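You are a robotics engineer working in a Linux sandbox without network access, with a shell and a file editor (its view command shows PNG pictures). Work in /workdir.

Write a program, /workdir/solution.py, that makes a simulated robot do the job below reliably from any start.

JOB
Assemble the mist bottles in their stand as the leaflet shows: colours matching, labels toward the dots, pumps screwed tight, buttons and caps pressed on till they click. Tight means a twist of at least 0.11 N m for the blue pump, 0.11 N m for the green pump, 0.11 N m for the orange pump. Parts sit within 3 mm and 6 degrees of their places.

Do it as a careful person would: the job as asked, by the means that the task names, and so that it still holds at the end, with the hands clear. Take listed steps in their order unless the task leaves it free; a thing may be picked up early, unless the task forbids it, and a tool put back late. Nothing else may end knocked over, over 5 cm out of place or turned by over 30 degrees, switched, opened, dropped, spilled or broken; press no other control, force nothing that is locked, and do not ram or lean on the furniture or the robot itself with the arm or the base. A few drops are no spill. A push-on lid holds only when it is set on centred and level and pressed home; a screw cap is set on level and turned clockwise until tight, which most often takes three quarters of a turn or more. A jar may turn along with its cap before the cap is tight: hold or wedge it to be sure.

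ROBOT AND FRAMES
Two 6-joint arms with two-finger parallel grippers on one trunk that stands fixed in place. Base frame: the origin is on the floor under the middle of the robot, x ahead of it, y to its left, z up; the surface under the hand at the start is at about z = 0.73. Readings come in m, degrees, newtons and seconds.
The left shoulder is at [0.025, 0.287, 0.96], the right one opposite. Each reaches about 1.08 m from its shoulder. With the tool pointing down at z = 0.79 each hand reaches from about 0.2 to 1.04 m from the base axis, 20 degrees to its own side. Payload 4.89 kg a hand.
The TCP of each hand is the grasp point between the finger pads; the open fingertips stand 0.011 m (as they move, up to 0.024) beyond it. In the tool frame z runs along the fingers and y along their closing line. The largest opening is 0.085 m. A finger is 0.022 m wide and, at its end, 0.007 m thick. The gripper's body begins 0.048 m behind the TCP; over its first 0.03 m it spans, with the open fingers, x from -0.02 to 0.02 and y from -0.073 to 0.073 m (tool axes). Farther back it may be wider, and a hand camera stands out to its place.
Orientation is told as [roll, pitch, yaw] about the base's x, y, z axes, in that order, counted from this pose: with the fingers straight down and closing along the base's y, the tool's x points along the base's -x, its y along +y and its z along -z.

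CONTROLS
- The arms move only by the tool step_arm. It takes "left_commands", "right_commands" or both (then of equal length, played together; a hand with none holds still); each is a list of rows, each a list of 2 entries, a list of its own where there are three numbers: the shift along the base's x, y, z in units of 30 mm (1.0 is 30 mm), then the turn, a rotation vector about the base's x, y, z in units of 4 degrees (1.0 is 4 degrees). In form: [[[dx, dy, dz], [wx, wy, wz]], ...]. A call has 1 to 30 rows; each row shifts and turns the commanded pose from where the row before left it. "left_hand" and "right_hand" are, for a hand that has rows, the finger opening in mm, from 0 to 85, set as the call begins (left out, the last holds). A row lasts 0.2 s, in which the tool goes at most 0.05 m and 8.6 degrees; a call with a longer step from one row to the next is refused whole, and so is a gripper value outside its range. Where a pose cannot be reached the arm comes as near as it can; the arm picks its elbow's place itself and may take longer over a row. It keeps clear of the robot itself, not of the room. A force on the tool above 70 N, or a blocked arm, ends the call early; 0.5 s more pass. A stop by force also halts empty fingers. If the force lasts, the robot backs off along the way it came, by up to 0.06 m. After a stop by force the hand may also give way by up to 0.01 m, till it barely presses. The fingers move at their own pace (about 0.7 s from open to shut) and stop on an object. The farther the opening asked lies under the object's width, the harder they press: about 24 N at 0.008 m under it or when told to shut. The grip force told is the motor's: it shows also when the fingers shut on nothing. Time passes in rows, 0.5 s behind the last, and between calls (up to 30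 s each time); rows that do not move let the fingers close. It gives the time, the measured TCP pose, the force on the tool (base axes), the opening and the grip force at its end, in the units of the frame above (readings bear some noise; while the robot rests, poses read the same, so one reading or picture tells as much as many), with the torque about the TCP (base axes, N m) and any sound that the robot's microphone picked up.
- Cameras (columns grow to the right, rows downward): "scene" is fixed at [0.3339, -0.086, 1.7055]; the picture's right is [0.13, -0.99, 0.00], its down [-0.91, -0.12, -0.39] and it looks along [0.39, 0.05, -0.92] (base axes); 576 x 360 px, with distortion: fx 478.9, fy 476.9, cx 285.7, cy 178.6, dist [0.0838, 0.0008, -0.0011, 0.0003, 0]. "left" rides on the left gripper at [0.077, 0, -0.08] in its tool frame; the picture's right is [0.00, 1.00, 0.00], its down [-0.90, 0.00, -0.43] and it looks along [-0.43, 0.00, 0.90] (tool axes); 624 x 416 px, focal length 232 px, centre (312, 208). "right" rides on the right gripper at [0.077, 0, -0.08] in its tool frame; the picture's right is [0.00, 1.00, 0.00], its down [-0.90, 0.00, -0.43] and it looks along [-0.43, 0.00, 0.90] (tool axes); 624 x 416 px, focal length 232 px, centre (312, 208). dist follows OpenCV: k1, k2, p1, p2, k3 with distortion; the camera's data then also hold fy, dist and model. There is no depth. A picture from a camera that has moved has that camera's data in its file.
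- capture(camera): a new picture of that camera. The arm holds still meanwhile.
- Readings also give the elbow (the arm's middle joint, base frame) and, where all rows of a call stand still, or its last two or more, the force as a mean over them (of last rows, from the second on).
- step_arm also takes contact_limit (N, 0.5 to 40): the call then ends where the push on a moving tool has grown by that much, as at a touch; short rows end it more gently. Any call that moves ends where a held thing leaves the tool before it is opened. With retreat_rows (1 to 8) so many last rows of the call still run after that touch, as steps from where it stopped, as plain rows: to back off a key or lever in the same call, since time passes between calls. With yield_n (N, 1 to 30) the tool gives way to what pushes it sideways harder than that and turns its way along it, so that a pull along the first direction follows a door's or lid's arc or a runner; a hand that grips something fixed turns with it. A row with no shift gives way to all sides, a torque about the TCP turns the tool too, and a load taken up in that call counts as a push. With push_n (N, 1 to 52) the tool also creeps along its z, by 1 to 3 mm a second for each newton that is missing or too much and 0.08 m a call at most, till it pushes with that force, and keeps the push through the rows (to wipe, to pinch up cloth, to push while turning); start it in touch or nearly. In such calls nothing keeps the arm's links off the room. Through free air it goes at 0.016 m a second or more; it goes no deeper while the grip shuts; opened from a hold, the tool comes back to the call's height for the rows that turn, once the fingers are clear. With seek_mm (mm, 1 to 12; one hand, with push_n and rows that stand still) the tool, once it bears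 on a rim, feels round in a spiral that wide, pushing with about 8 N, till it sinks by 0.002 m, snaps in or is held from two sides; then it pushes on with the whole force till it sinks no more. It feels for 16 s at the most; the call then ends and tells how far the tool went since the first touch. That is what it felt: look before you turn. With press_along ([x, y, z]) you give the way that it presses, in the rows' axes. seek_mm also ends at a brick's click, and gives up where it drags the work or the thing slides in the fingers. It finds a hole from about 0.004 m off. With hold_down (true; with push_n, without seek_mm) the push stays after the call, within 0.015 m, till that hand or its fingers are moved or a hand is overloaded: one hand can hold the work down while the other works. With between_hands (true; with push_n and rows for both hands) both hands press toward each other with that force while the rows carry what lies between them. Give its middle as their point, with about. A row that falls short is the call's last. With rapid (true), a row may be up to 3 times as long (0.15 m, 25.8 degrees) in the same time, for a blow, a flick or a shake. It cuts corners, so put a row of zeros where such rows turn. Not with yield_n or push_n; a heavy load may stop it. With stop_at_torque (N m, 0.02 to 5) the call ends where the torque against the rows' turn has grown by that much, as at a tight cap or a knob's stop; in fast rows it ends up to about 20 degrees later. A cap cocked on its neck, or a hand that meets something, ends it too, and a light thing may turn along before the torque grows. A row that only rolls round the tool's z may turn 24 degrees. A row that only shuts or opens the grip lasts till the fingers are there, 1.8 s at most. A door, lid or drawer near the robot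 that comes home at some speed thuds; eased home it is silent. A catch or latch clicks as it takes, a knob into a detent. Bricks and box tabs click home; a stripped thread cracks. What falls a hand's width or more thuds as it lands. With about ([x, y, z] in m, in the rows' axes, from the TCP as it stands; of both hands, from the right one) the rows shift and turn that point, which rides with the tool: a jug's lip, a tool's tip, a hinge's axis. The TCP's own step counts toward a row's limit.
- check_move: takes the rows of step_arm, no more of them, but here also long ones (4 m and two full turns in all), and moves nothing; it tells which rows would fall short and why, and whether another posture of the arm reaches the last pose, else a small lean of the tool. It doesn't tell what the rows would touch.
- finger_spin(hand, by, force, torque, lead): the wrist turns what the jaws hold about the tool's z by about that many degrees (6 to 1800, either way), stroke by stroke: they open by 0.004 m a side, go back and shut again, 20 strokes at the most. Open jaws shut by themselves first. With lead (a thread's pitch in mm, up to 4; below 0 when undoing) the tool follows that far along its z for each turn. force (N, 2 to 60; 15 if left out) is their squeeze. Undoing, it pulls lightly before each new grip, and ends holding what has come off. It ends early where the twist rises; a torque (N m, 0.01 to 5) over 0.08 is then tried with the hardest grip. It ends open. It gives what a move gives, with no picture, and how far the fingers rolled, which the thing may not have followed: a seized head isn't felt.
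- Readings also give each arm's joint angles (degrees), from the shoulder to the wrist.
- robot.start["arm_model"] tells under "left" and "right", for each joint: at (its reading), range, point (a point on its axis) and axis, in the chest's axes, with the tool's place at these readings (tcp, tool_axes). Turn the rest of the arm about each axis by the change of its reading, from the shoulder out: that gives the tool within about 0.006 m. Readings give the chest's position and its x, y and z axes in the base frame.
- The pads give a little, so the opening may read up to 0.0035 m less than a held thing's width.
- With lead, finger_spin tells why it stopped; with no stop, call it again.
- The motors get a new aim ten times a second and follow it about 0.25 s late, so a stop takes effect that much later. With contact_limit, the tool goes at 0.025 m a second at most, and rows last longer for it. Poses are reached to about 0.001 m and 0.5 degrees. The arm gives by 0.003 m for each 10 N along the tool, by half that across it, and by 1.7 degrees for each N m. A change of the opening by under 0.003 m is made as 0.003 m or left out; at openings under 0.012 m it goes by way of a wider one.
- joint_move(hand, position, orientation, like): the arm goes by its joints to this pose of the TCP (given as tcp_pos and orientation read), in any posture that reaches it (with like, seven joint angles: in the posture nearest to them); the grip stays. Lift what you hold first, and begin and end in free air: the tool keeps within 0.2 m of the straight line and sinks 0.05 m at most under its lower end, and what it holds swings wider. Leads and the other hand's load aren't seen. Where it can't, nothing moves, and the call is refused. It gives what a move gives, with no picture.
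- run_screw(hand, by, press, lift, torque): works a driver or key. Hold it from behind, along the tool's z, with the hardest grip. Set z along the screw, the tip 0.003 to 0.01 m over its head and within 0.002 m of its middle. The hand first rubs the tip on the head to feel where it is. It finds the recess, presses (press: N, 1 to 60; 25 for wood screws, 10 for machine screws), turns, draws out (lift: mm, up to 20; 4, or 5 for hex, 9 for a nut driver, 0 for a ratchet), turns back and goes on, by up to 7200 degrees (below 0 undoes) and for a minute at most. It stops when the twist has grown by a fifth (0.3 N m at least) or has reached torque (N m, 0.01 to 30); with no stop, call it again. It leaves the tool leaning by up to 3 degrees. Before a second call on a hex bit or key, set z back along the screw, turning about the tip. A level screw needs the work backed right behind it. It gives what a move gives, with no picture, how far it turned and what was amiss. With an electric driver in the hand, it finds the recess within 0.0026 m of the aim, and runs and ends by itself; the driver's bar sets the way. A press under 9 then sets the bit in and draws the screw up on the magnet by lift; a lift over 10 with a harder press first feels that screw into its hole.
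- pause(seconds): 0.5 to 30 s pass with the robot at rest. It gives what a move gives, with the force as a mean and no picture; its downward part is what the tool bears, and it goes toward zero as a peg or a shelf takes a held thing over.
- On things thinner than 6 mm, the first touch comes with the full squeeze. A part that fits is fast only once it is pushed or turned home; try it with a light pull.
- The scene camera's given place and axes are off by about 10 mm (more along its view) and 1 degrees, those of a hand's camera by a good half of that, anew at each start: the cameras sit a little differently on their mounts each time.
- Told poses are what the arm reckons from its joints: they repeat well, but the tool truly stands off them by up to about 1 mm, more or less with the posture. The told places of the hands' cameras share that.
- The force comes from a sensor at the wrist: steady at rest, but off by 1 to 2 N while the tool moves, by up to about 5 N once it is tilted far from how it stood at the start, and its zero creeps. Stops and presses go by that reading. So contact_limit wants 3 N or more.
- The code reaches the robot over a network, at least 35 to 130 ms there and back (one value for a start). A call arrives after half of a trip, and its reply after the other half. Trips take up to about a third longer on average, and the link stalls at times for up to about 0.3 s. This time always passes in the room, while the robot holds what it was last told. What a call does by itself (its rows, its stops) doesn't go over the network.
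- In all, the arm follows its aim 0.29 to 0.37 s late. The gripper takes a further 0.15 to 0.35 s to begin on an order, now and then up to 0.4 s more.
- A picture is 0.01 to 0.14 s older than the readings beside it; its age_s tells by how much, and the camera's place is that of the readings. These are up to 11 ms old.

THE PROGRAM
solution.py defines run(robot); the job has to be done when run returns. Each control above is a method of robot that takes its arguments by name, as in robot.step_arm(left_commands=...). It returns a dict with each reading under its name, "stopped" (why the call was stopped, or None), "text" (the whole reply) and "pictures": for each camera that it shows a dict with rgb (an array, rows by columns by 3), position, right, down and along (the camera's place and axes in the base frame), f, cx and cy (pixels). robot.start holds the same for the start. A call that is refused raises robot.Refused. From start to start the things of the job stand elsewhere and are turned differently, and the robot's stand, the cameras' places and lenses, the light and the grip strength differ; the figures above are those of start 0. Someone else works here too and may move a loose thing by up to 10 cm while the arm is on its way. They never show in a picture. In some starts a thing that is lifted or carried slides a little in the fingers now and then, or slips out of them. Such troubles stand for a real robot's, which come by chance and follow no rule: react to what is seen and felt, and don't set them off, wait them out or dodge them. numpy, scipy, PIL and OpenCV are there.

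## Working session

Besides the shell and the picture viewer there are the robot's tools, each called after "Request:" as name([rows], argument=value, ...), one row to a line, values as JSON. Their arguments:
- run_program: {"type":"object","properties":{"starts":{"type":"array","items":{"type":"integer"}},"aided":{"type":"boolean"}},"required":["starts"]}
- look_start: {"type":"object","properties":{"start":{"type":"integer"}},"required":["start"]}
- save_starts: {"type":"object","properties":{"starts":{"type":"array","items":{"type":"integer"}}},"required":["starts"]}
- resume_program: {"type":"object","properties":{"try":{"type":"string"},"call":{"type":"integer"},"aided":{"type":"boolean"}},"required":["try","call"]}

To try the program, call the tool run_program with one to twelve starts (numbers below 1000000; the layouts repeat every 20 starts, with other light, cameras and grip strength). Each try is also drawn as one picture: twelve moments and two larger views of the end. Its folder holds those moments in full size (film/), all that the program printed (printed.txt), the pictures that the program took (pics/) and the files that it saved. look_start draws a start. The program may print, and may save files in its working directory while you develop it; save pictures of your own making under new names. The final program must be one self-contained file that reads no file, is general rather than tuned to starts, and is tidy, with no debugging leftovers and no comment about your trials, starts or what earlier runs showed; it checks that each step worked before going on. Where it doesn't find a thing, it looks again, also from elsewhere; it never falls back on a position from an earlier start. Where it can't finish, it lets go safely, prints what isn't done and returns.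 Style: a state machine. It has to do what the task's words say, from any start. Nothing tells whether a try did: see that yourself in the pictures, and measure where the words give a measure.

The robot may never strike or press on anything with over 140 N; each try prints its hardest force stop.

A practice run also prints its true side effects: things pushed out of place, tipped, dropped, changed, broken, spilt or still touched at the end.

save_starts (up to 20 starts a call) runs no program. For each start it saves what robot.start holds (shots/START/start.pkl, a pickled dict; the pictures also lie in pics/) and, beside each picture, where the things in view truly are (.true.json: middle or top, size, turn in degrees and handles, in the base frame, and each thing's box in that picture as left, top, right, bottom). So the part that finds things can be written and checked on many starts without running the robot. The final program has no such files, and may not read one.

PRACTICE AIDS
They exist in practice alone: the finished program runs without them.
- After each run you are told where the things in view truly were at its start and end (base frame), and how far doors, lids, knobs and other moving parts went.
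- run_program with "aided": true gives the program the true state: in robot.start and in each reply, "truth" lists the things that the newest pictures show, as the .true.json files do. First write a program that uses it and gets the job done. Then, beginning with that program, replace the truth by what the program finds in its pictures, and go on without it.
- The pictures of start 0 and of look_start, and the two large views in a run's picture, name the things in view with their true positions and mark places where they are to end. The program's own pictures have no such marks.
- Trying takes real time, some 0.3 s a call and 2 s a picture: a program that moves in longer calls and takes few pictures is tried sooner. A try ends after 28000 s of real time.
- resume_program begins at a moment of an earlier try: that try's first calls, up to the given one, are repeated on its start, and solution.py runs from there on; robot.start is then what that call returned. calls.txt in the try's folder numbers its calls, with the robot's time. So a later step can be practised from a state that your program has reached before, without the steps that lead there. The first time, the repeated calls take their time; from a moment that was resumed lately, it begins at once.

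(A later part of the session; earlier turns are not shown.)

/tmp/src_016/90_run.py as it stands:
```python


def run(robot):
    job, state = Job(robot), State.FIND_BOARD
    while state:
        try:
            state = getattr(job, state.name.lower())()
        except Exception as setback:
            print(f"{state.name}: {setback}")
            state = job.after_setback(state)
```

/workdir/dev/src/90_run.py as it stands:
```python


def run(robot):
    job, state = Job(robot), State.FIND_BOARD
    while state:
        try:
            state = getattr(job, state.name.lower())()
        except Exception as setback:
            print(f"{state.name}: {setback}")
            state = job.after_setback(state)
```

```bash
cd /workdir; ls; ls dev dev/src; wc -l dev/src/*; cat dev/build.py
```

```text
dev
pics
runs
shots
solution.py
start0
dev:
all.txt
base.py
build.py
ed.py
lg.py
list.py
m.png
m2.png
mont.py
off.py
pc.py
res.py
sheet.py
sheet_left0.png
sheet_left1.png
sheet_left2.png
sheet_right0.png
sheet_right1.png
sheet_right2.png
sheet_scene0.png
sheet_scene1.png
sheet_scene2.png
src
t1.py
t10.py
t11.py
t12.py
t13.py
t14.py
t15.py
t16.py
t17.py
t18.py
t19.py
t2.py
t20.py
t21.py
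t22.py
t23.py
t24.py
t25.py
t26.py
t27.py
t28.py
t29.py
t3.py
t30.py
t31.py
t32.py
t33.py
t34.py
t35.py
t36.py
t37.py
t38.py
t39.py
t4.py
t40.py
t41.py
t42.py
t43.py
t44.py
t45.py
t46.py
t5.py
t6.py
tail.py

dev/src:
10_head.py
20_geometry.py
30_things.py
40_arm.py
50_vision.py
60_parts.py
70_planning.py
80_job.py
90_run.py
99_collect.py
99_dev.py
99_drop.py
    20 dev/src/10_head.py
   120 dev/src/20_geometry.py
   170 dev/src/30_things.py
   196 dev/src/40_arm.py
   343 dev/src/50_vision.py
   248 dev/src/60_parts.py
   277 dev/src/70_planning.py
   580 dev/src/80_job.py
    10 dev/src/90_run.py
    31 dev/src/99_collect.py
    21 dev/src/99_dev.py
    57 dev/src/99_drop.py
  2073 total
import sys,glob
# build.py final | dev | <experiment file>
mode=sys.argv[1]
src=''.join(open(f).read() for f in sorted(glob.glob('/workdir/dev/src/[1-8]*.py')))
if mode=='final': src+=open('/workdir/dev/src/90_run.py').read()
else: src+=open('/workdir/dev/tail.py').read()+open(f'/workdir/dev/src/99_{mode}.py').read()
open(sys.argv[2] if len(sys.argv)>2 else '/workdir/solution.py','w').write(src)
print(len(src.splitlines()),'lines')
```

```bash
cd /workdir/dev; cat src/10_head.py src/20_geometry.py src/30_things.py src/40_arm.py
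```

```text
"""Assemble three mist bottles in their stand: bottles, then pumps, buttons and caps.

Lengths are in mm and angles in degrees. Poses are 4 x 4 matrices in the base frame. A box is the
4 x 4 matrix that maps the cube from -1 to 1 onto it.
"""
import copy
import enum
import itertools
from collections import namedtuple

import cv2
import numpy as np
from scipy.ndimage import gaussian_filter, uniform_filter1d
from scipy.spatial.transform import Rotation


class Setback(Exception):
    """A step did not work out."""


# ---------------------------------------------------------------------------------------- geometry

X, Y, Z = np.eye(3)
ORIGIN = np.zeros(3)
CUBE = np.array(list(itertools.product((-1.0, 1.0), repeat=3)))
NO_BOXES = np.zeros((0, 4, 4))
inv = np.linalg.inv


def length(vectors):
    return np.linalg.norm(vectors, axis=-1)


def unit(vectors):
    return vectors / np.maximum(length(vectors), 1e-9)[..., None]


def ramp(value, low, high):
    return np.clip((value - low) / (high - low), 0, 1)


def frame(position, rotation=np.eye(3)):
    position = np.asarray(position, float)
    pose = np.zeros(np.broadcast_shapes(position.shape[:-1], rotation.shape[:-2]) + (4, 4))
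    pose[..., :3, :3], pose[..., :3, 3], pose[..., 3, 3] = rotation, position, 1
    return pose


def shift(x, y, z):
    return frame(np.stack(np.broadcast_arrays(x, y, z), -1))


def turn(axis, degrees):
    vectors = np.radians(degrees)[..., None] * axis
    matrices = Rotation.from_rotvec(vectors.reshape(-1, 3)).as_matrix()
    return frame(ORIGIN, matrices.reshape(vectors.shape + (3,)))


def place(pose):
    return pose[..., :3, 3]


def axis(pose, index=2):
    return pose[..., :3, index]


def heading(pose):
    return np.degrees(np.arctan2(pose[..., 1, 0], pose[..., 0, 0]))


def slant(pose):
    """How far a pose's z axis leans from straight up."""
    return np.degrees(np.arccos(np.clip(pose[..., 2, 2], -1, 1)))


def angle_between(a, b):
    trace = (a[..., :3, :3] * b[..., :3, :3]).sum((-1, -2))
    return np.degrees(np.arccos(np.clip((trace - 1) / 2, -1, 1)))


def carry(pose, points):
    return points @ np.swapaxes(pose[..., :3, :3], -1, -2) + pose[..., None, :3, 3]


def twisted(pose, twist):
    """The pose, shifted by twist[:3] and turned about its own origin by twist[3:]."""
    rotation = Rotation.from_rotvec(twist[3:], degrees=True).as_matrix()
    return frame(place(pose) + twist[:3], rotation @ pose[:3, :3])


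def tool_pose(position, yaw=0.0, pitch=0.0, roll=0.0):
    return frame(position) @ turn(Z, yaw) @ turn(Y, pitch) @ turn(X, roll) @ turn(Y, 180.0)


def box(x, y, z):
    """A box from its three ranges; a single number stands for a range from -it to it."""
    low, high = np.array([(-r, r) if np.isscalar(r) else sorted(r) for r in (x, y, z)], float).T
    return frame((low + high) / 2, np.diag((high - low) / 2))


def beam(start, end, across, half_width):
    """Boxes that run from start to end and stand out beyond both by their half width."""
    along = unit(end - start)
    sides = [across * half_width, np.cross(along, across) * half_width]
    return frame((start + end) / 2, np.stack(sides + [(end - start) / 2 + along * half_width], -1))


def corners(boxes):
    return carry(boxes, CUBE).reshape(-1, 3)


def clearance(bodies, obstacles, far=40.0):
    """The least gap, up to far, between each body (a stack of boxes) and the obstacles."""
    gaps = np.full(len(bodies), far)
    reach_b = np.abs(obstacles[:, :3, :3]).sum(-1)
    for first in range(0, len(bodies), 200):
        chunk = bodies[first:first + 200]
        reach_a = np.abs(chunk[..., :3, :3]).sum(-1)
        apart = np.abs(place(chunk)[:, :, None] - place(obstacles)) - reach_a[:, :, None] - reach_b
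        body, piece, other = np.nonzero(apart.max(-1) < far)
        a, b = chunk[body, piece], obstacles[other]
        edges_a, edges_b = (unit(np.swapaxes(m[:, :3, :3], 1, 2)) for m in (a, b))
        crossed = np.cross(edges_a[:, :, None], edges_b[:, None]).reshape(-1, 9, 3)
        normals = np.concatenate([edges_a, edges_b, unit(crossed + 1e-6 * edges_b[:, 2:])], 1)
        gap = np.abs(normals @ (place(a) - place(b))[..., None])[..., 0]
        gap -= np.abs(normals @ a[:, :3, :3]).sum(-1) + np.abs(normals @ b[:, :3, :3]).sum(-1)
        np.minimum.at(gaps, first + body, gap.max(-1))
    return gaps


def hidden(eyes, points, boxes):
    """Whether a box lies on the line from each eye to its point."""
    inverse = inv(boxes)
    start = np.einsum("bij,...j->...bi", inverse[:, :3, :3], eyes) + place(inverse)
    step = np.einsum("bij,...j->...bi", inverse[:, :3, :3], points - eyes) + 1e-12
    one, two = (-1 - start) / step, (1 - start) / step
    enter, leave = np.minimum(one, two).max(-1), np.maximum(one, two).min(-1)
    return ((enter < leave) & (enter < 0.995) & (leave > 0)).any(-1)


# -------------------------------------------------------------------------------------- the things

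COLOURS = ("blue", "green", "orange")
TABLE_Z = 730.0

# The board's frame lies in the middle of its top.
BOARD_HALF = np.array([160.0, 330.0])
BOARD_THICKNESS = 12.0
TABLE = box((-450, 400), 900, (-60, -BOARD_THICKNESS))
BOARD = box(BOARD_HALF[0], BOARD_HALF[1], (-BOARD_THICKNESS, 0))
RACK = shift(85, -225, 0) @ np.array([box(16, 83, (80, 88)),
                                      box(16, (75, 83), (0, 80)), box(16, (-83, -75), (0, 80))])
LEAFLET = np.array([shift(170, 0, -BOARD_THICKNESS) @ turn(Y, 27.0) @ box((0, 60), 212, (0, 302)),
                    box((400, 500), 900, (-60, 700))])
UNKNOWN_SPACE = box((-380, 200), 520, (0, 124))

# The stand's frame lies in the middle of its top, with the dots toward -x.
STAND_HALF = np.array([38.0, 98.0])
STAND_HEIGHT = 36.0
STAND = box(STAND_HALF[0], STAND_HALF[1], (-STAND_HEIGHT, 0))
SLOTS = (-62.0, 0.0, 62.0)
POCKET_X, POCKET_HALF = 6.0, 18.05
DOT_X, DOT_RADIUS = -25.0, 8.0

LABEL_SPAN = (-8.6, 29.5)     # along a bottle
TIGHT_TORQUE = 0.22
THREAD_LEAD, THREAD_TRAVEL = 3.0, 6.0
CLICK_FORCES = (20.0, 34.0)
MAX_ATTEMPTS = 16


def ring(radius, z, count=24):
    angles = np.arange(count) * 2 * np.pi / count
    return np.c_[radius * np.cos(angles), radius * np.sin(angles), np.full(count, float(z))]


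def barrel(radius, bottom, top, chamfer):
    return np.r_[ring(radius, bottom), ring(radius, top - chamfer), ring(radius - chamfer, top)]


def rounded_block(half, rounding, half_length):
    edge = ring(rounding, 0, 12) @ turn(Z, 15.0)[:3, :3]
    edge += np.sign(edge) * (half - rounding)
    return np.r_[edge - half_length * Z, edge + half_length * Z]


class Kind:
    """A kind of part. Its frame lies in the middle of the body that the fingers take, z up as
    assembled and a bottle's label toward -x.

    pieces: half width, bottom and top of the body and of what is on it
    hulls: corner points of the convex solids that show its colour
    areas: the least and the greatest area of their outline
    seat: height of the frame over the stand's top when assembled
    entry: height over the seat at which the part is clear of what takes it
    grip: the point on the axis that the pads take, and how far the fingertips reach beyond it
    bore: radius of the hole in its lower end
    """

    def __init__(self, name, pieces, hulls, areas, seat, entry, grip, bore=None, square=False):
        self.name, self.hulls, self.areas, self.seat = name, hulls, areas, seat
        self.entry, self.grip, self.bore, self.square = entry, grip, bore, square
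        self.radius, _, self.half_length = pieces[0]
        self.boxes = np.array([box(half, half, (low, high)) for half, low, high in pieces])
        self.points = np.concatenate(hulls)


BOTTLE = Kind("bottle", [(17.5, -46, 46), (10, 46, 60)],
              [rounded_block(17.4, 2.5, 46), barrel(9.3, 46, 60, 0.3)], (1225, 4900),
              seat=18.0, entry=28.0, grip=(33.0, 9.5), square=True)
PUMP = Kind("pump", [(12.8, -9, 9), (8.75, 9, 18), (2.5, 18, 26), (1.5, -89, -9)],
            [barrel(12.7, -9, 9, 0.8), barrel(8.2, 9, 18, 0.8)], (500, 750),
            seat=73.5, entry=94.0, grip=(0.0, 7.0))
BUTTON = Kind("button", [(7, -7, 7)], [barrel(6.9, -7, 7, 0.7)], (154, 250),
              seat=99.0, entry=8.0, grip=(0.0, 4.5), bore=2.7)
CAP = Kind("cap", [(11, -14.5, 14.5)], [barrel(10.9, -14.4, 14.4, 1.1)], (380, 740),
           seat=97.0, entry=24.0, grip=(0.0, 7.0), bore=8.75)
KINDS = (BOTTLE, PUMP, BUTTON, CAP)


class Part:
    def __init__(self, kind, colour):
        self.kind, self.colour = kind, colour
        self.name = f"{colour} {kind.name}"
        self.pose = None          # None while it is held or its place is unknown
        self.last_place = None
        self.held = False
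        self.laid = False         # set down by the robot on a flat spot
        self.mounted = False      # on its column of the stand
        self.done = False
        self.inspected = False
        self.attempts = 0


class World:
    """What is known of the board, the stand and the parts."""

    def __init__(self):
        self.board = None
        self.stand = None
        self.slots = {}
        self.parts = [Part(kind, colour) for kind in KINDS for colour in COLOURS]

    def missing(self):
        return [part for part in self.parts
                if part.pose is None and not part.held and part.attempts < MAX_ATTEMPTS]

    def due(self, kind):
        """The parts of a kind that are still to be done and have something to go on."""
        unready = {part.colour for part in self.parts
                   if KINDS.index(part.kind) < KINDS.index(kind) and not part.done}
        return [part for part in self.parts if part.kind is kind and not part.done
                and part.colour not in unready and part.attempts < MAX_ATTEMPTS]

    def seat(self, part):
        rise = THREAD_TRAVEL if part.kind is PUMP and not part.done else 0.0
        return self.stand @ shift(POCKET_X, self.slots[part.colour], part.kind.seat + rise)

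    def set_stand(self, pose):
        self.stand = pose
        for part in self.parts:
            if part.mounted:
                part.pose = self.seat(part)

    def floor(self):
        return self.board @ np.array([TABLE, BOARD])

    def fixtures(self):
        stand = NO_BOXES if self.stand is None else self.stand @ STAND[None]
        return np.concatenate([self.board @ RACK, self.board @ LEAFLET, stand])

    def part_boxes(self, without=()):
        return np.concatenate([NO_BOXES] + [part.pose @ part.kind.boxes for part in self.parts
                                            if part.pose is not None and part not in without])

    def things(self, without=()):
        return np.concatenate([self.fixtures(), self.part_boxes(without)])

    def unknown_space(self):
        """While a bottle is missing, all the room that it might take."""
        lost = any(part.kind is BOTTLE and part.pose is None and not part.held
                   for part in self.parts)
        return self.board @ UNKNOWN_SPACE[None] if lost else NO_BOXES

    def column(self, part):
        """The stand and the mounted parts that a part goes on."""
        others = [other for other in self.parts
                  if other is part or other.colour != part.colour or not other.mounted]
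        return np.concatenate([self.stand @ STAND[None], self.part_boxes(others)])

    def beneath(self, part):
        """The things that lie straight under a part's middle."""
        things = self.things([part])
        local = carry(inv(things), place(part.pose)[None])[:, 0]
        return things[(np.abs(local[:, :2]) < 1).all(1) & (local[:, 2] > 1)]

    def height(self, points):
        """The height of the board or the table under each point."""
        local = carry(inv(self.board), np.atleast_2d(points))
        on_board = (np.abs(local[:, :2]) <= BOARD_HALF).all(1)
        return self.board[2, 3] - np.where(on_board, 0.0, BOARD_THICKNESS)

    def same_colour(self, part):
        """Corner points of the other known things in the colour of a part."""
        hulls = [carry(other.pose, hull) for other in self.parts for hull in other.kind.hulls
                 if other is not part and other.colour == part.colour and other.pose is not None]
        dot = self.stand @ shift(DOT_X, self.slots[part.colour], 0)
        return hulls + [carry(dot, ring(DOT_RADIUS, 0))]


# ---------------------------------------------------------------------------------------- the arms

UPPER_ARM, FOREARM = 425.0, 392.0
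WRIST_BACK, WRIST_OFFSET, WRIST_LINK = 242.0, 134.0, 100.0
REACH = (260.0, 800.0)
CROSS_REACH = 260.0           # of the wrist into the other arm's half
SPIN_LIMIT = 165.0
FULL_OPENING = 85.0
SQUEEZE = 8.0
TOUCH_FORCE = 5.0
CAMERA = shift(77, 0, -80) @ turn(Y, -np.degrees(np.arcsin(0.43))) @ turn(Z, 90.0)
HOUSING = np.array([box(40, 44, (-200, -80)), box((-57, -30), 20, (-122, -79)),
                    box((30, 102), 18, (-125, -77)), box(45, 45, (-300, -142))])


def fingertip(opening):
    """How far the fingertips stand beyond the TCP."""
    return np.sqrt(56.9 ** 2 - (opening / 2 - 5.59) ** 2) - 32.2


def finger_boxes(opening):
    inner, tip = opening / 2, fingertip(opening)
    boxes = [box(20, 63 + 0.12 * opening, (-100, -46)), box(20, inner + 20, (-62, -28))]
    for side in (-1, 1):
        for half_x, outer, near, far in ((11, 7, 0, 38), (11, 13, 5, 45), (14, 20, 30, 45),
                                         (14, 32, 37, 70)):
            span = side * np.array([inner, inner + outer])
            boxes.append(box(half_x, span, (tip - far, tip - near)))
    return np.array(boxes)


class Arm:
    """One arm with its hand and camera: where it can go, and the commands that take it there."""

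    def __init__(self, robot, name):
        self.robot, self.name = robot, name
        self.side = 1 if name == "left" else -1
        self.shoulder = 1000 * np.array(robot.start["chest position"]) + (60, 420 * self.side, 0)
        self.reply = robot.start
        self.offset = np.zeros(3)     # makes the places of its camera agree with the other arm's
        self.bias = np.zeros(3)       # of the told TCP against the one that the pictures imply
        self.aim = self.measured()
        self.opening = FULL_OPENING
        self.mount = np.eye(4)        # the true camera in the frame of the told one
        self.board_colour = None
        self.load = None              # the part in the hand
        self.hold = None              # its pose in the tool frame
        self.way_out = None           # where to back off to while the hand is among things
        self.clicked = False          # whether the part in the hand has been heard to click
        self.holding_down = False
        self.jolts = 0                # stops by force

    def read(self, name):
        return np.array(self.reply[f"{self.name}_{name}"], float)

    def measured(self):
        roll, pitch, yaw = self.read("orientation")
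        return tool_pose(1000 * self.read("tcp_pos") - self.bias, yaw, pitch, roll)

    def jaw_gap(self):
        return 1000 * float(self.read("opening"))

    def wrist(self, positions, fingers):
        """The wrist's centre, the normal of the arm's plane and the middle wrist joint's axis."""
        centre = positions - WRIST_BACK * fingers
        out = centre - self.shoulder
        offset = np.arcsin(np.minimum(WRIST_OFFSET / length(out[..., :2]), 1))
        azimuth = np.arctan2(out[..., 1], out[..., 0]) + self.side * offset
        normal = np.stack([-np.sin(azimuth), np.cos(azimuth), 0 * azimuth], -1)
        return centre, normal, unit(np.cross(fingers, normal))

    def spin(self, tools):
        """The angle of the last joint."""
        _, _, forward = self.wrist(place(tools), axis(tools))
        sine, cosine = ((forward * axis(tools, k)).sum(-1) for k in (1, 0))
        return np.degrees(np.arctan2(-sine, -cosine))

    def reaches(self, tools):
        centre, normal, forward = self.wrist(place(tools), axis(tools))
        span = length(centre - WRIST_LINK * forward + self.side * WRIST_OFFSET * normal
                      - self.shoulder)
        return ((span > REACH[0]) & (span < REACH[1]) & (np.abs(self.spin(tools)) < SPIN_LIMIT)
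                & (np.abs((axis(tools) * normal).sum(-1)) < 0.9)
                & (self.side * centre[..., 1] > -CROSS_REACH))

    def body(self, tools, opening=None, extra=NO_BOXES):
        """The boxes of the hand and the links for each tool pose; extra ones ride on the tool."""
        opening = self.opening if opening is None else opening
        hand = tools[:, None] @ np.concatenate([finger_boxes(opening), HOUSING, extra])
        centre, normal, forward = self.wrist(place(tools), axis(tools))
        outward = self.side * WRIST_OFFSET * normal
        knee = centre - WRIST_LINK * forward
        line = knee + outward - self.shoulder
        span = length(line)[:, None]
        along = np.minimum((span ** 2 + UPPER_ARM ** 2 - FOREARM ** 2) / (2 * span), UPPER_ARM)
        elbow = (self.shoulder + along * unit(line)
                 + np.sqrt(UPPER_ARM ** 2 - along ** 2) * np.cross(unit(line), normal))
        links = [beam(centre, knee, normal, 50), beam(knee, knee + outward, forward, 50),
                 beam(knee + outward, elbow, normal, 50),
                 beam(self.shoulder - outward, elbow - outward, normal, 62)]
        return np.concatenate([hand, np.stack(links, 1)], 1)

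    def load_boxes(self):
        return NO_BOXES if self.load is None else self.hold @ self.load.kind.boxes

    def path(self, start, goal, step, angle):
        """Tool poses on a straight line, along which the last joint turns evenly."""
        spins = self.spin(start), self.spin(goal)
        swing = np.degrees(np.arccos(np.clip(axis(start) @ axis(goal), -1, 1)))
        count = max(length(place(goal) - place(start)) / step,
                    np.hypot(swing, spins[1] - spins[0]) / angle, 1)
        for count in itertools.count(int(np.ceil(count))):
            share = np.linspace(0, 1, count + 1)[:, None]
            positions = place(start) + share * (place(goal) - place(start))
            fingers = unit(axis(start) + share * (axis(goal) - axis(start)))
            forward = self.wrist(positions, fingers)[2]
            spin = np.radians(spins[0] + share * (spins[1] - spins[0]))
            x = -np.cos(spin) * forward + np.sin(spin) * np.cross(fingers, forward)
            tools = frame(positions, np.stack([x, np.cross(fingers, x), fingers], -1))
            if angle_between(tools[1:], tools[:-1]).max() <= angle or count > 300:
                return tools[1:]

    def step(self, tools, **options):
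        """One call that takes the commanded pose through the given ones."""
        before = np.concatenate([self.aim[None], tools[:-1]])
        turns = Rotation.from_matrix((tools @ inv(before))[:, :3, :3]).as_rotvec(degrees=True)
        rows = np.stack([(place(tools) - place(before)) / 30, turns / 4], 1)
        self.reply = self.robot.step_arm(**{f"{self.name}_commands": rows.tolist()}, **options)
        self.aim = tools[-1]
        self.clicked |= any(word in str(self.reply.get("heard")) for word in ("snap", "click"))
        self.jolts += "passed its limit" in str(self.reply["stopped"])
        return self.reply["stopped"]

    def move(self, *stops, opening=None, step=45.0, settle=0):
        """Go through the stops in free air."""
        options, tools, last = {}, [], self.aim
        if opening is not None:
            options[f"{self.name}_hand"] = self.opening = float(opening)
        for stop in stops:
            tools += [last] * bool(tools) + list(self.path(last, stop, step, 8.0))
            last = stop
        tools += [last] * settle
        for first in range(0, len(tools), 30):
            stopped = self.step(np.array(tools[first:first + 30]), **options)
            if stopped:
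                self.aim = self.measured()
                raise Setback(f"the {self.name} arm was stopped: {stopped}")
        if length(place(self.measured()) - place(last)) > 12:
            self.aim = self.measured()
            raise Setback(f"the {self.name} arm did not arrive")

    def feel(self, goal, force=TOUCH_FORCE, step=4.0):
        """Go slowly on a straight line until something is touched; tell the way that is left."""
        way = unit(place(goal) - place(self.aim))
        at_rest = self.read("contact_force")
        left = (place(goal) - place(self.aim)) @ way
        while left > 0.3:
            stopped = self.step(self.path(self.aim, goal, step, 2.0)[:30], contact_limit=force)
            before, left = left, (place(goal) - place(self.aim)) @ way
            if stopped:
                left = (place(goal) - place(self.measured())) @ way
                self.aim = frame(place(goal) - left * way, goal[:3, :3])
                if "as much as was asked" not in stopped:
                    raise Setback(f"the {self.name} arm was stopped: {stopped}")
                pressing = length(self.read("contact_force") - at_rest) > force / 2
                if pressing or self.clicked or before - left < 1:
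                    return left
        return 0.0

    def push(self, force, **options):
        """Press straight down with the given force."""
        self.step(np.array([self.aim] * 5), push_n=force, press_along=[0, 0, -1], **options)
        self.aim = frame(place(self.measured()), self.aim[:3, :3])
        self.holding_down = options.get("hold_down", False)

    def set_jaws(self, opening):
        self.step(self.aim[None], **{f"{self.name}_hand": float(opening)})
        self.opening = self.jaw_gap()

    def back_off(self):
        if self.holding_down:
            # The commanded pose has sunk by as much as the arm gives.
            self.step(np.array([shift(0, 0, 22) @ self.aim] * 2))
            self.aim, self.holding_down = self.measured(), False
        if self.way_out is not None:
            way_out, self.way_out = self.way_out, None
            self.move(way_out)

    def screw(self, degrees, **options):
        """Turn what is between the jaws, stroke by stroke; tell how far, and whether it stopped."""
        lead = THREAD_LEAD * float(np.sign(degrees))
        self.reply = self.robot.finger_spin(hand=self.name, by=degrees, lead=lead, **options)
        self.aim, self.opening = self.measured(), self.jaw_gap()
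        return abs(float(self.reply["fingers rolled"])), "torque asked for" in self.reply["text"]
```

```bash
cd /workdir/dev; cat src/50_vision.py
```

```text
# ------------------------------------------------------------------------------------------ vision

# Twists (shift, turn) along which a fit may move a pose, each as long as the doubt about it.
SLIDE = np.diag([30.0, 30.0, 0.0, 0.0, 0.0, 30.0])
SLIDE_AND_RISE = np.diag([30.0, 30.0, 1.5, 0.0, 0.0, 30.0])
NUDGE = np.diag([1.0, 1.0, 0.5, 0.0, 0.0, 1.0])
ROAM = np.diag([30.0, 30.0, 6.0, 0.0, 0.0, 30.0])
TUMBLE = np.diag([30.0, 30.0, 5.0, 30.0, 30.0, 30.0])
PERCH = np.diag([1.0, 1.0, 6.0, 2.0, 2.0, 2.0])
MOUNT_DOUBT = np.diag([6.0, 6.0, 6.0, 1.0, 1.0, 1.0])

# points: model points; pulls: pixels across the edge for each mm that a point moves;
# offsets: pixels from the point to the edge that was found; weights: how clear that edge is
Edges = namedtuple("Edges", "points pulls offsets weights")


class View:
    """A picture of a hand's camera. Its screens are the boxes of the robot and what it holds."""

    def __init__(self, arm, picture, screens):
        self.arm, self.rgb = arm, picture["rgb"]
        axes = np.c_[picture["right"], picture["down"], picture["along"]]
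        self.told = frame(1000 * np.array(picture["position"]),
                          Rotation.from_matrix(axes).as_matrix())
        self.focal = picture["f"]
        self.centre = np.array([picture["cx"], picture["cy"]]) - 0.5
        self.screens = np.concatenate([self.tool @ finger_boxes(arm.jaw_gap()), screens])
        self.tone = cv2.GaussianBlur(np.sqrt(self.rgb.astype(np.float32)), (0, 0), 0.7)
        self.maps = {}

    def unscreened(self):
        view = copy.copy(self)
        view.screens = NO_BOXES
        return view

    @property
    def tool(self):
        return frame(self.arm.offset) @ self.told @ inv(CAMERA)

    @property
    def camera(self):
        return frame(self.arm.offset) @ self.told @ self.arm.mount

    @property
    def eye(self):
        return place(self.camera)

    def project(self, points):
        local = carry(inv(self.camera), points)
        return local[..., :2] / np.maximum(local[..., 2:], 1.0) * self.focal + self.centre

    def rays(self, pixels):
        pixels = np.atleast_2d(pixels)
        local = np.c_[(pixels - self.centre) / self.focal, np.ones(len(pixels))]
        return unit(local) @ self.camera[:3, :3].T

    def on_level(self, pixels, z):
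        rays = self.rays(pixels)
        return self.eye + rays * ((z - self.eye[2]) / np.minimum(rays[:, 2], -1e-3))[:, None]

    def sees(self, points, things=NO_BOXES, border=4):
        pixels = self.project(points)
        size = np.array(self.rgb.shape[1::-1])
        seen = ((pixels > border) & (pixels < size - 1 - border)).all(-1)
        seen &= (points - self.eye) @ axis(self.camera) > 20
        boxes = np.concatenate([self.screens, things])
        seen[seen] = ~hidden(self.eye, points[seen], boxes)
        return seen

    def chroma(self):
        """Log ratios of red and of blue to green, both zero on the board."""
        balance = 1.0 if self.arm.board_colour is None else self.arm.board_colour
        rgb = self.tone ** 2 / np.float32(balance) + 4
        return np.log(rgb[..., 0] / rgb[..., 1]), np.log(rgb[..., 2] / rgb[..., 1])

    def tint(self, colour):
        """For each pixel, how far it leans to a part's colour or the board's: 1 is clearly so."""
        if not self.maps:
            red, blue = self.chroma()
            self.maps = {"blue": (blue - red / 2 - 0.1) / 0.4,
                         "green": (np.minimum(-red, 0.15 - blue) - 0.05) / 0.25,
                         "orange": (red - blue - 0.35) / 0.85,
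                         "board": (1.4 - np.abs(red - blue) / 0.25).clip(0, 1)}
        return self.maps[colour]

    def likeness(self, colour):
        return self.tint(colour).clip(0, 1)

    def sample(self, image, pixels):
        grid = np.float32(np.atleast_2d(pixels))
        grid = grid if grid.ndim == 3 else grid[None]
        values = cv2.remap(image, grid, None, cv2.INTER_LINEAR, borderMode=cv2.BORDER_REPLICATE)
        return values.reshape(np.shape(pixels)[:-1] + image.shape[2:])

    def edges(self, points, normals, reach, colour=None):
        """Look for an edge along each normal; with a colour, for one where that colour ends."""
        if not len(points):
            return Edges(points, points, np.zeros(0), np.zeros(0))
        steps = np.arange(-2 * round(reach) - 6, 2 * round(reach) + 7) / 2
        pixels = self.project(points)
        line = pixels[:, None] + steps[:, None] * normals[:, None]
        tone = self.sample(self.tone, line)
        contrast = length(np.roll(tone, -1, 1) - np.roll(tone, 1, 1))
        peak = (contrast >= np.roll(contrast, 1, 1)) & (contrast >= np.roll(contrast, -1, 1))
        clear = contrast / (contrast + 0.5) * ramp(contrast, 0.1, 0.3)
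        if colour:
            tint = self.sample(self.tint(colour), line)
            tint = uniform_filter1d(0.6 * tint.clip(0, 1) + 0.4 * tint.clip(-2, 2), 3, 1)
            clear = clear * ramp(np.roll(tint, 4, 1) - np.roll(tint, -4, 1), 0.05, 0.5)
        merit = peak * clear * np.exp(-0.5 * (steps / reach) ** 2)
        row, best = np.arange(len(points)), 6 + merit[:, 6:-6].argmax(1)
        low, top, high = (contrast[row, best + k] for k in (-1, 0, 1))
        offsets = steps[best] + np.clip(0.25 * (high - low) / (2 * top - low - high + 1e-6), -1, 1)
        pulls = np.stack([((self.project(points + 0.1 * way) - pixels) * normals).sum(1) * 10
                          for way in (X, Y, Z)], 1)
        return Edges(points, pulls, offsets, (peak * clear)[row, best])

    def line_edges(self, points, tangents, reach, things=NO_BOXES, colour=None):
        """Edges along model lines that run anticlockwise, seen from above, round their face."""
        seen = self.sees(points, things)
        points = points[seen]
        along = unit(self.project(points + tangents[seen]) - self.project(points))
        return self.edges(points, np.c_[-along[:, 1], along[:, 0]], reach, colour)

    def hull(self, points):
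        """The outline of a convex solid: its corners, their pixels and the sides' normals."""
        pixels = self.project(points)
        order = cv2.convexHull(np.float32(pixels), returnPoints=False)[:, 0]
        sides = unit(np.roll(pixels[order], -1, 0) - pixels[order])
        return points[order], pixels[order], np.c_[sides[:, 1], -sides[:, 0]]

    def outside(self, points, solid):
        """Whether points show clear of the outline of a convex solid."""
        _, pixels, normals = self.hull(solid)
        return ((self.project(points)[:, None] - pixels) * normals).sum(-1).max(1) > 1.5

    def outline_edges(self, hulls, alike, reach, things, colour):
        """Edges along the outline of some convex solids, but not before others of their colour."""
        found = []
        for hull in hulls:
            points, pixels, normals = self.hull(hull)
            way = np.r_[0, np.cumsum(length(np.roll(pixels, -1, 0) - pixels))]
            at = np.arange(0.5, way[-1], max(way[-1] / 64, 2.0))
            side = np.searchsorted(way, at) - 1
            share = ((at - way[side]) / np.diff(way)[side])[:, None]
            points = (1 - share) * points[side] + share * np.roll(points, -1, 0)[side]
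            keep = self.sees(points, things)
            for other in hulls + alike:
                if other is not hull:
                    keep &= self.outside(points, other)
            found.append(self.edges(points[keep], normals[side][keep], reach, colour))
        return join(found)

    def blobs(self, colour, without=()):
        """Middle pixels and solid angles of the patches of a colour, but for the given solids."""
        mask = np.uint8(self.likeness(colour) > 0.55)
        for points in without:
            pixels = np.int32(np.clip(self.hull(points)[1], -5000, 5000).round())
            cv2.fillConvexPoly(mask, pixels, 0)
            cv2.polylines(mask, [pixels], True, 0, 5)
        middles, areas = np.zeros((0, 2)), []
        for contour in cv2.findContours(mask, cv2.RETR_EXTERNAL, cv2.CHAIN_APPROX_SIMPLE)[0]:
            hull = cv2.convexHull(contour)
            moments = cv2.moments(hull)
            if moments["m00"] > 15:
                middles = np.r_[middles, [(moments["m10"], moments["m01"])] / np.r_[moments["m00"]]]
                areas.append(moments["m00"] + cv2.arcLength(hull, True) / 2)
        return middles, areas * (self.rays(middles) @ axis(self.camera)) ** 3 / self.focal ** 2


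def join(edge_sets):
    return Edges(*map(np.concatenate, zip(*edge_sets)))


def leverage(edges, pivot):
    """Pixels across each edge for a shift by 1 mm and for a turn by 1 degree about the pivot."""
    return np.c_[edges.pulls, np.radians(np.cross(edges.points - pivot, edges.pulls))]


def solve(slopes, edges, reach, moved):
    """The robust least-squares step, in units of doubt, after those already moved."""
    step = np.zeros(len(moved))
    for scale in np.array([0.6, 0.4, 0.25, 0.25]) * reach:
        weights = edges.weights / (1 + ((edges.offsets - slopes @ step) / scale) ** 2) ** 2
        step = np.linalg.solve(slopes.T @ (weights[:, None] * slopes) + np.eye(len(step)),
                               slopes.T @ (weights * edges.offsets) - moved)
    return step


def support(edges):
    """The share of a model's edges that the pictures bear out."""
    slack = np.hypot(0.5, 0.45 * length(edges.pulls))
    fits = ramp(edges.weights, 0.05, 0.3) * np.exp(-0.5 * (edges.offsets / slack) ** 2)
    return fits.sum() / (len(fits) + 5)


def refine(pose, freedom, measure, reaches):
    """Move a pose until its edges lie on the pictures'. Gives the pose and its support."""
    moved = np.zeros(len(freedom))
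    for reach in reaches:
        edges = measure(pose, reach)
        step = solve(leverage(edges, place(pose)) @ freedom.T, edges, reach, moved)
        pose, moved = twisted(pose, step @ freedom), moved + step
    return pose, support(measure(pose, 2))


def rectangle(x, y, half, margin, count):
    """Points and tangents along a level rectangle, anticlockwise, but for its corners."""
    points, tangents = [], []
    for normal in (X, Y, -X, -Y):
        tangent = np.cross(Z, normal)
        run = np.linspace(-1, 1, count) * (np.abs(tangent[:2]) @ half - margin)
        points.append((x, y, 0) + normal * np.r_[half, 0] + run[:, None] * tangent)
        tangents.append(np.tile(tangent, (count, 1)))
    return np.concatenate(points), np.concatenate(tangents)


def stand_edges(view, pose, reach, things=NO_BOXES):
    lines = [rectangle(0, 0, STAND_HALF, 11, 20)]
    for slot in SLOTS:
        lines.append(rectangle(POCKET_X, slot, np.full(2, POCKET_HALF), 4, 6))
        lines.append((ring(DOT_RADIUS, 0, 16) + (DOT_X, slot, 0), np.cross(Z, ring(1, 0, 16))))
    points, tangents = map(np.concatenate, zip(*lines))
    return view.line_edges(carry(pose, points), tangents @ pose[:3, :3].T, reach, things)


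def fit_stand(views, pose, things=NO_BOXES, freedom=SLIDE_AND_RISE, reaches=(6, 4, 3, 2, 2)):
    def measure(pose, reach):
        return join([stand_edges(view, pose, reach, things) for view in views])
    return refine(pose, freedom, measure, reaches)


def check_stand(view, pose, things):
    """Fit a pose that should be right already. Its support is that of the weaker direction."""
    pose = fit_stand([view], pose, things, NUDGE, (2, 2, 2))[0]
    edges = stand_edges(view, pose, 2, things)
    lengthwise = np.abs(edges.pulls @ axis(pose, 0)) > np.abs(edges.pulls @ axis(pose, 1))
    return pose, min(support(Edges(*(field[some] for field in edges)))
                     for some in (lengthwise, ~lengthwise))


def find_stand(view, z, things=NO_BOXES):
    """Try the poses that a blue and a green dot suggest. Gives the best one and its support."""
    dots = {}
    for colour in ("blue", "green"):
        middles, angles = view.blobs(colour)
        points = view.on_level(middles, z)
        areas = angles * length(points - view.eye) ** 3 / abs(view.eye[2] - z)
        dots[colour] = points[np.abs(np.log(areas / (np.pi * DOT_RADIUS ** 2))) < 0.8]
    best = None, 0.0
    for blue, green in itertools.product(dots["blue"], dots["green"]):
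        for at_blue, at_green in itertools.permutations(SLOTS, 2):
            if abs(length(blue - green) / abs(at_blue - at_green) - 1) < 0.12:
                y = unit((blue - green) / (at_blue - at_green))
                pose = frame((blue + green) / 2, np.c_[np.cross(y, Z), y, Z])
                pose = pose @ shift(-DOT_X, -(at_blue + at_green) / 2, 0)
                best = max(best, fit_stand([view], pose, things, ROAM), key=lambda fit: fit[1])
    return best


def read_dots(views, stand):
    """For each colour, the slot whose dot has it."""
    def merit(colour, slot):
        points = carry(stand, ring(3, 0, 6) + (DOT_X, slot, 0))
        return sum(view.sample(view.likeness(colour), view.project(points)).mean()
                   for view in views if view.sees(points).all())
    order = max(itertools.permutations(SLOTS), key=lambda order: sum(map(merit, COLOURS, order)))
    return dict(zip(COLOURS, order))


def seek_stand(view, guess, things=NO_BOXES):
    """Fit the stand by its dots or from ever farther round a guess, till a fit is borne out."""
    best = find_stand(view, guess[2, 3], things)
    for offset in sorted(itertools.product(range(-30, 31, 10), repeat=2), key=np.linalg.norm):
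        if best[1] < 0.75:
            fit = fit_stand([view], shift(*offset, 0) @ guess, things, ROAM, (8, 5, 3, 2))
            best = max(fit, best, key=lambda fit: fit[1])
    return best


def calibrate(arm, views, stand):
    """Find the camera's true place on its hand; tell the stand's pose and how many views agree."""
    fits = [(view, *seek_stand(view, stand)) for view in views]
    fits = [fit for fit in fits if fit[2] > 0.55]
    if not fits:
        return stand, 0
    views, apparent, _ = zip(*fits)
    moved = np.zeros(12)
    for reach in (12, 6, 4, 3, 2, 2):
        found, slopes = [], []
        for view, pose in zip(views, apparent):
            edges = stand_edges(view, pose, 3)
            way = edges.points - carry(stand @ inv(pose), edges.points)
            found.append(edges._replace(offsets=edges.offsets + (edges.pulls * way).sum(1)))
            to_camera = np.kron(np.eye(2), view.camera[:3, :3])
            slopes.append(np.c_[leverage(edges, place(stand)) @ SLIDE_AND_RISE,
                                -leverage(edges, view.eye) @ to_camera @ MOUNT_DOUBT])
        step = solve(np.concatenate(slopes), join(found), reach, moved)
        moved += step
        stand = twisted(stand, step[:6] @ SLIDE_AND_RISE)
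        arm.mount = arm.mount @ twisted(np.eye(4), step[6:] @ MOUNT_DOUBT)
        apparent = [stand] * len(views)
    return stand, sum(support(stand_edges(view, stand, 2)) > 0.55 for view in views)


def find_board(views):
    """Slide the board's front and side edges over a map of where wood gives way to grey."""
    cell, z = 4.0, TABLE_Z + BOARD_THICKNESS
    cells = place(shift(*np.mgrid[200:1100:cell, -700:700:cell], z))
    half_x, half_y = np.int32(np.round(BOARD_HALF / cell))
    merit = np.zeros(cells.shape[:2])
    for view in views:
        red, blue = view.chroma()
        warmth = view.sample(red - blue, view.project(cells))
        warmth[~view.sees(cells)] = np.nan
        fall_x, fall_y = (np.nan_to_num(np.roll(warmth, 2, k) - np.roll(warmth, -2, k))
                          .clip(-0.3, 0.3) for k in (0, 1))
        front = uniform_filter1d(fall_x, 2 * half_y, 1) * half_y
        side = uniform_filter1d(fall_y, 2 * half_x, 0) * half_x
        merit += np.roll(front, half_x, 0) + np.roll(side, half_y, 1) - np.roll(side, -half_y, 1)
    merit = gaussian_filter(merit, 1.5)
    best = np.unravel_index(merit.argmax(), merit.shape)
    return frame(cells[best]) if merit[best] > 0.05 * (half_x + half_y) else None


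def board_colour(view, board):
    points = carry(board, place(shift(*np.mgrid[-140:141:7, -310:311:7], 0)).reshape(-1, 3))
    rgb = view.sample(view.tone, view.project(points[view.sees(points)])) ** 2 + 1
    return np.median(rgb / rgb[:, 1:2], 0)


def fit_board(views, pose, things):
    points, tangents = rectangle(0, 0, BOARD_HALF, 10, 40)

    def outline(view, pose, reach):
        top, along = carry(pose, points), tangents @ pose[:3, :3].T
        side_shows = ((view.eye - top) * np.cross(along, Z)).sum(1, keepdims=True) > 0
        return view.line_edges(top - side_shows * BOARD_THICKNESS * Z, along, reach, things, "board")

    return refine(pose, SLIDE, lambda pose, reach: join([outline(view, pose, reach)
                                                         for view in views]), (12, 8, 4, 2, 2))
```

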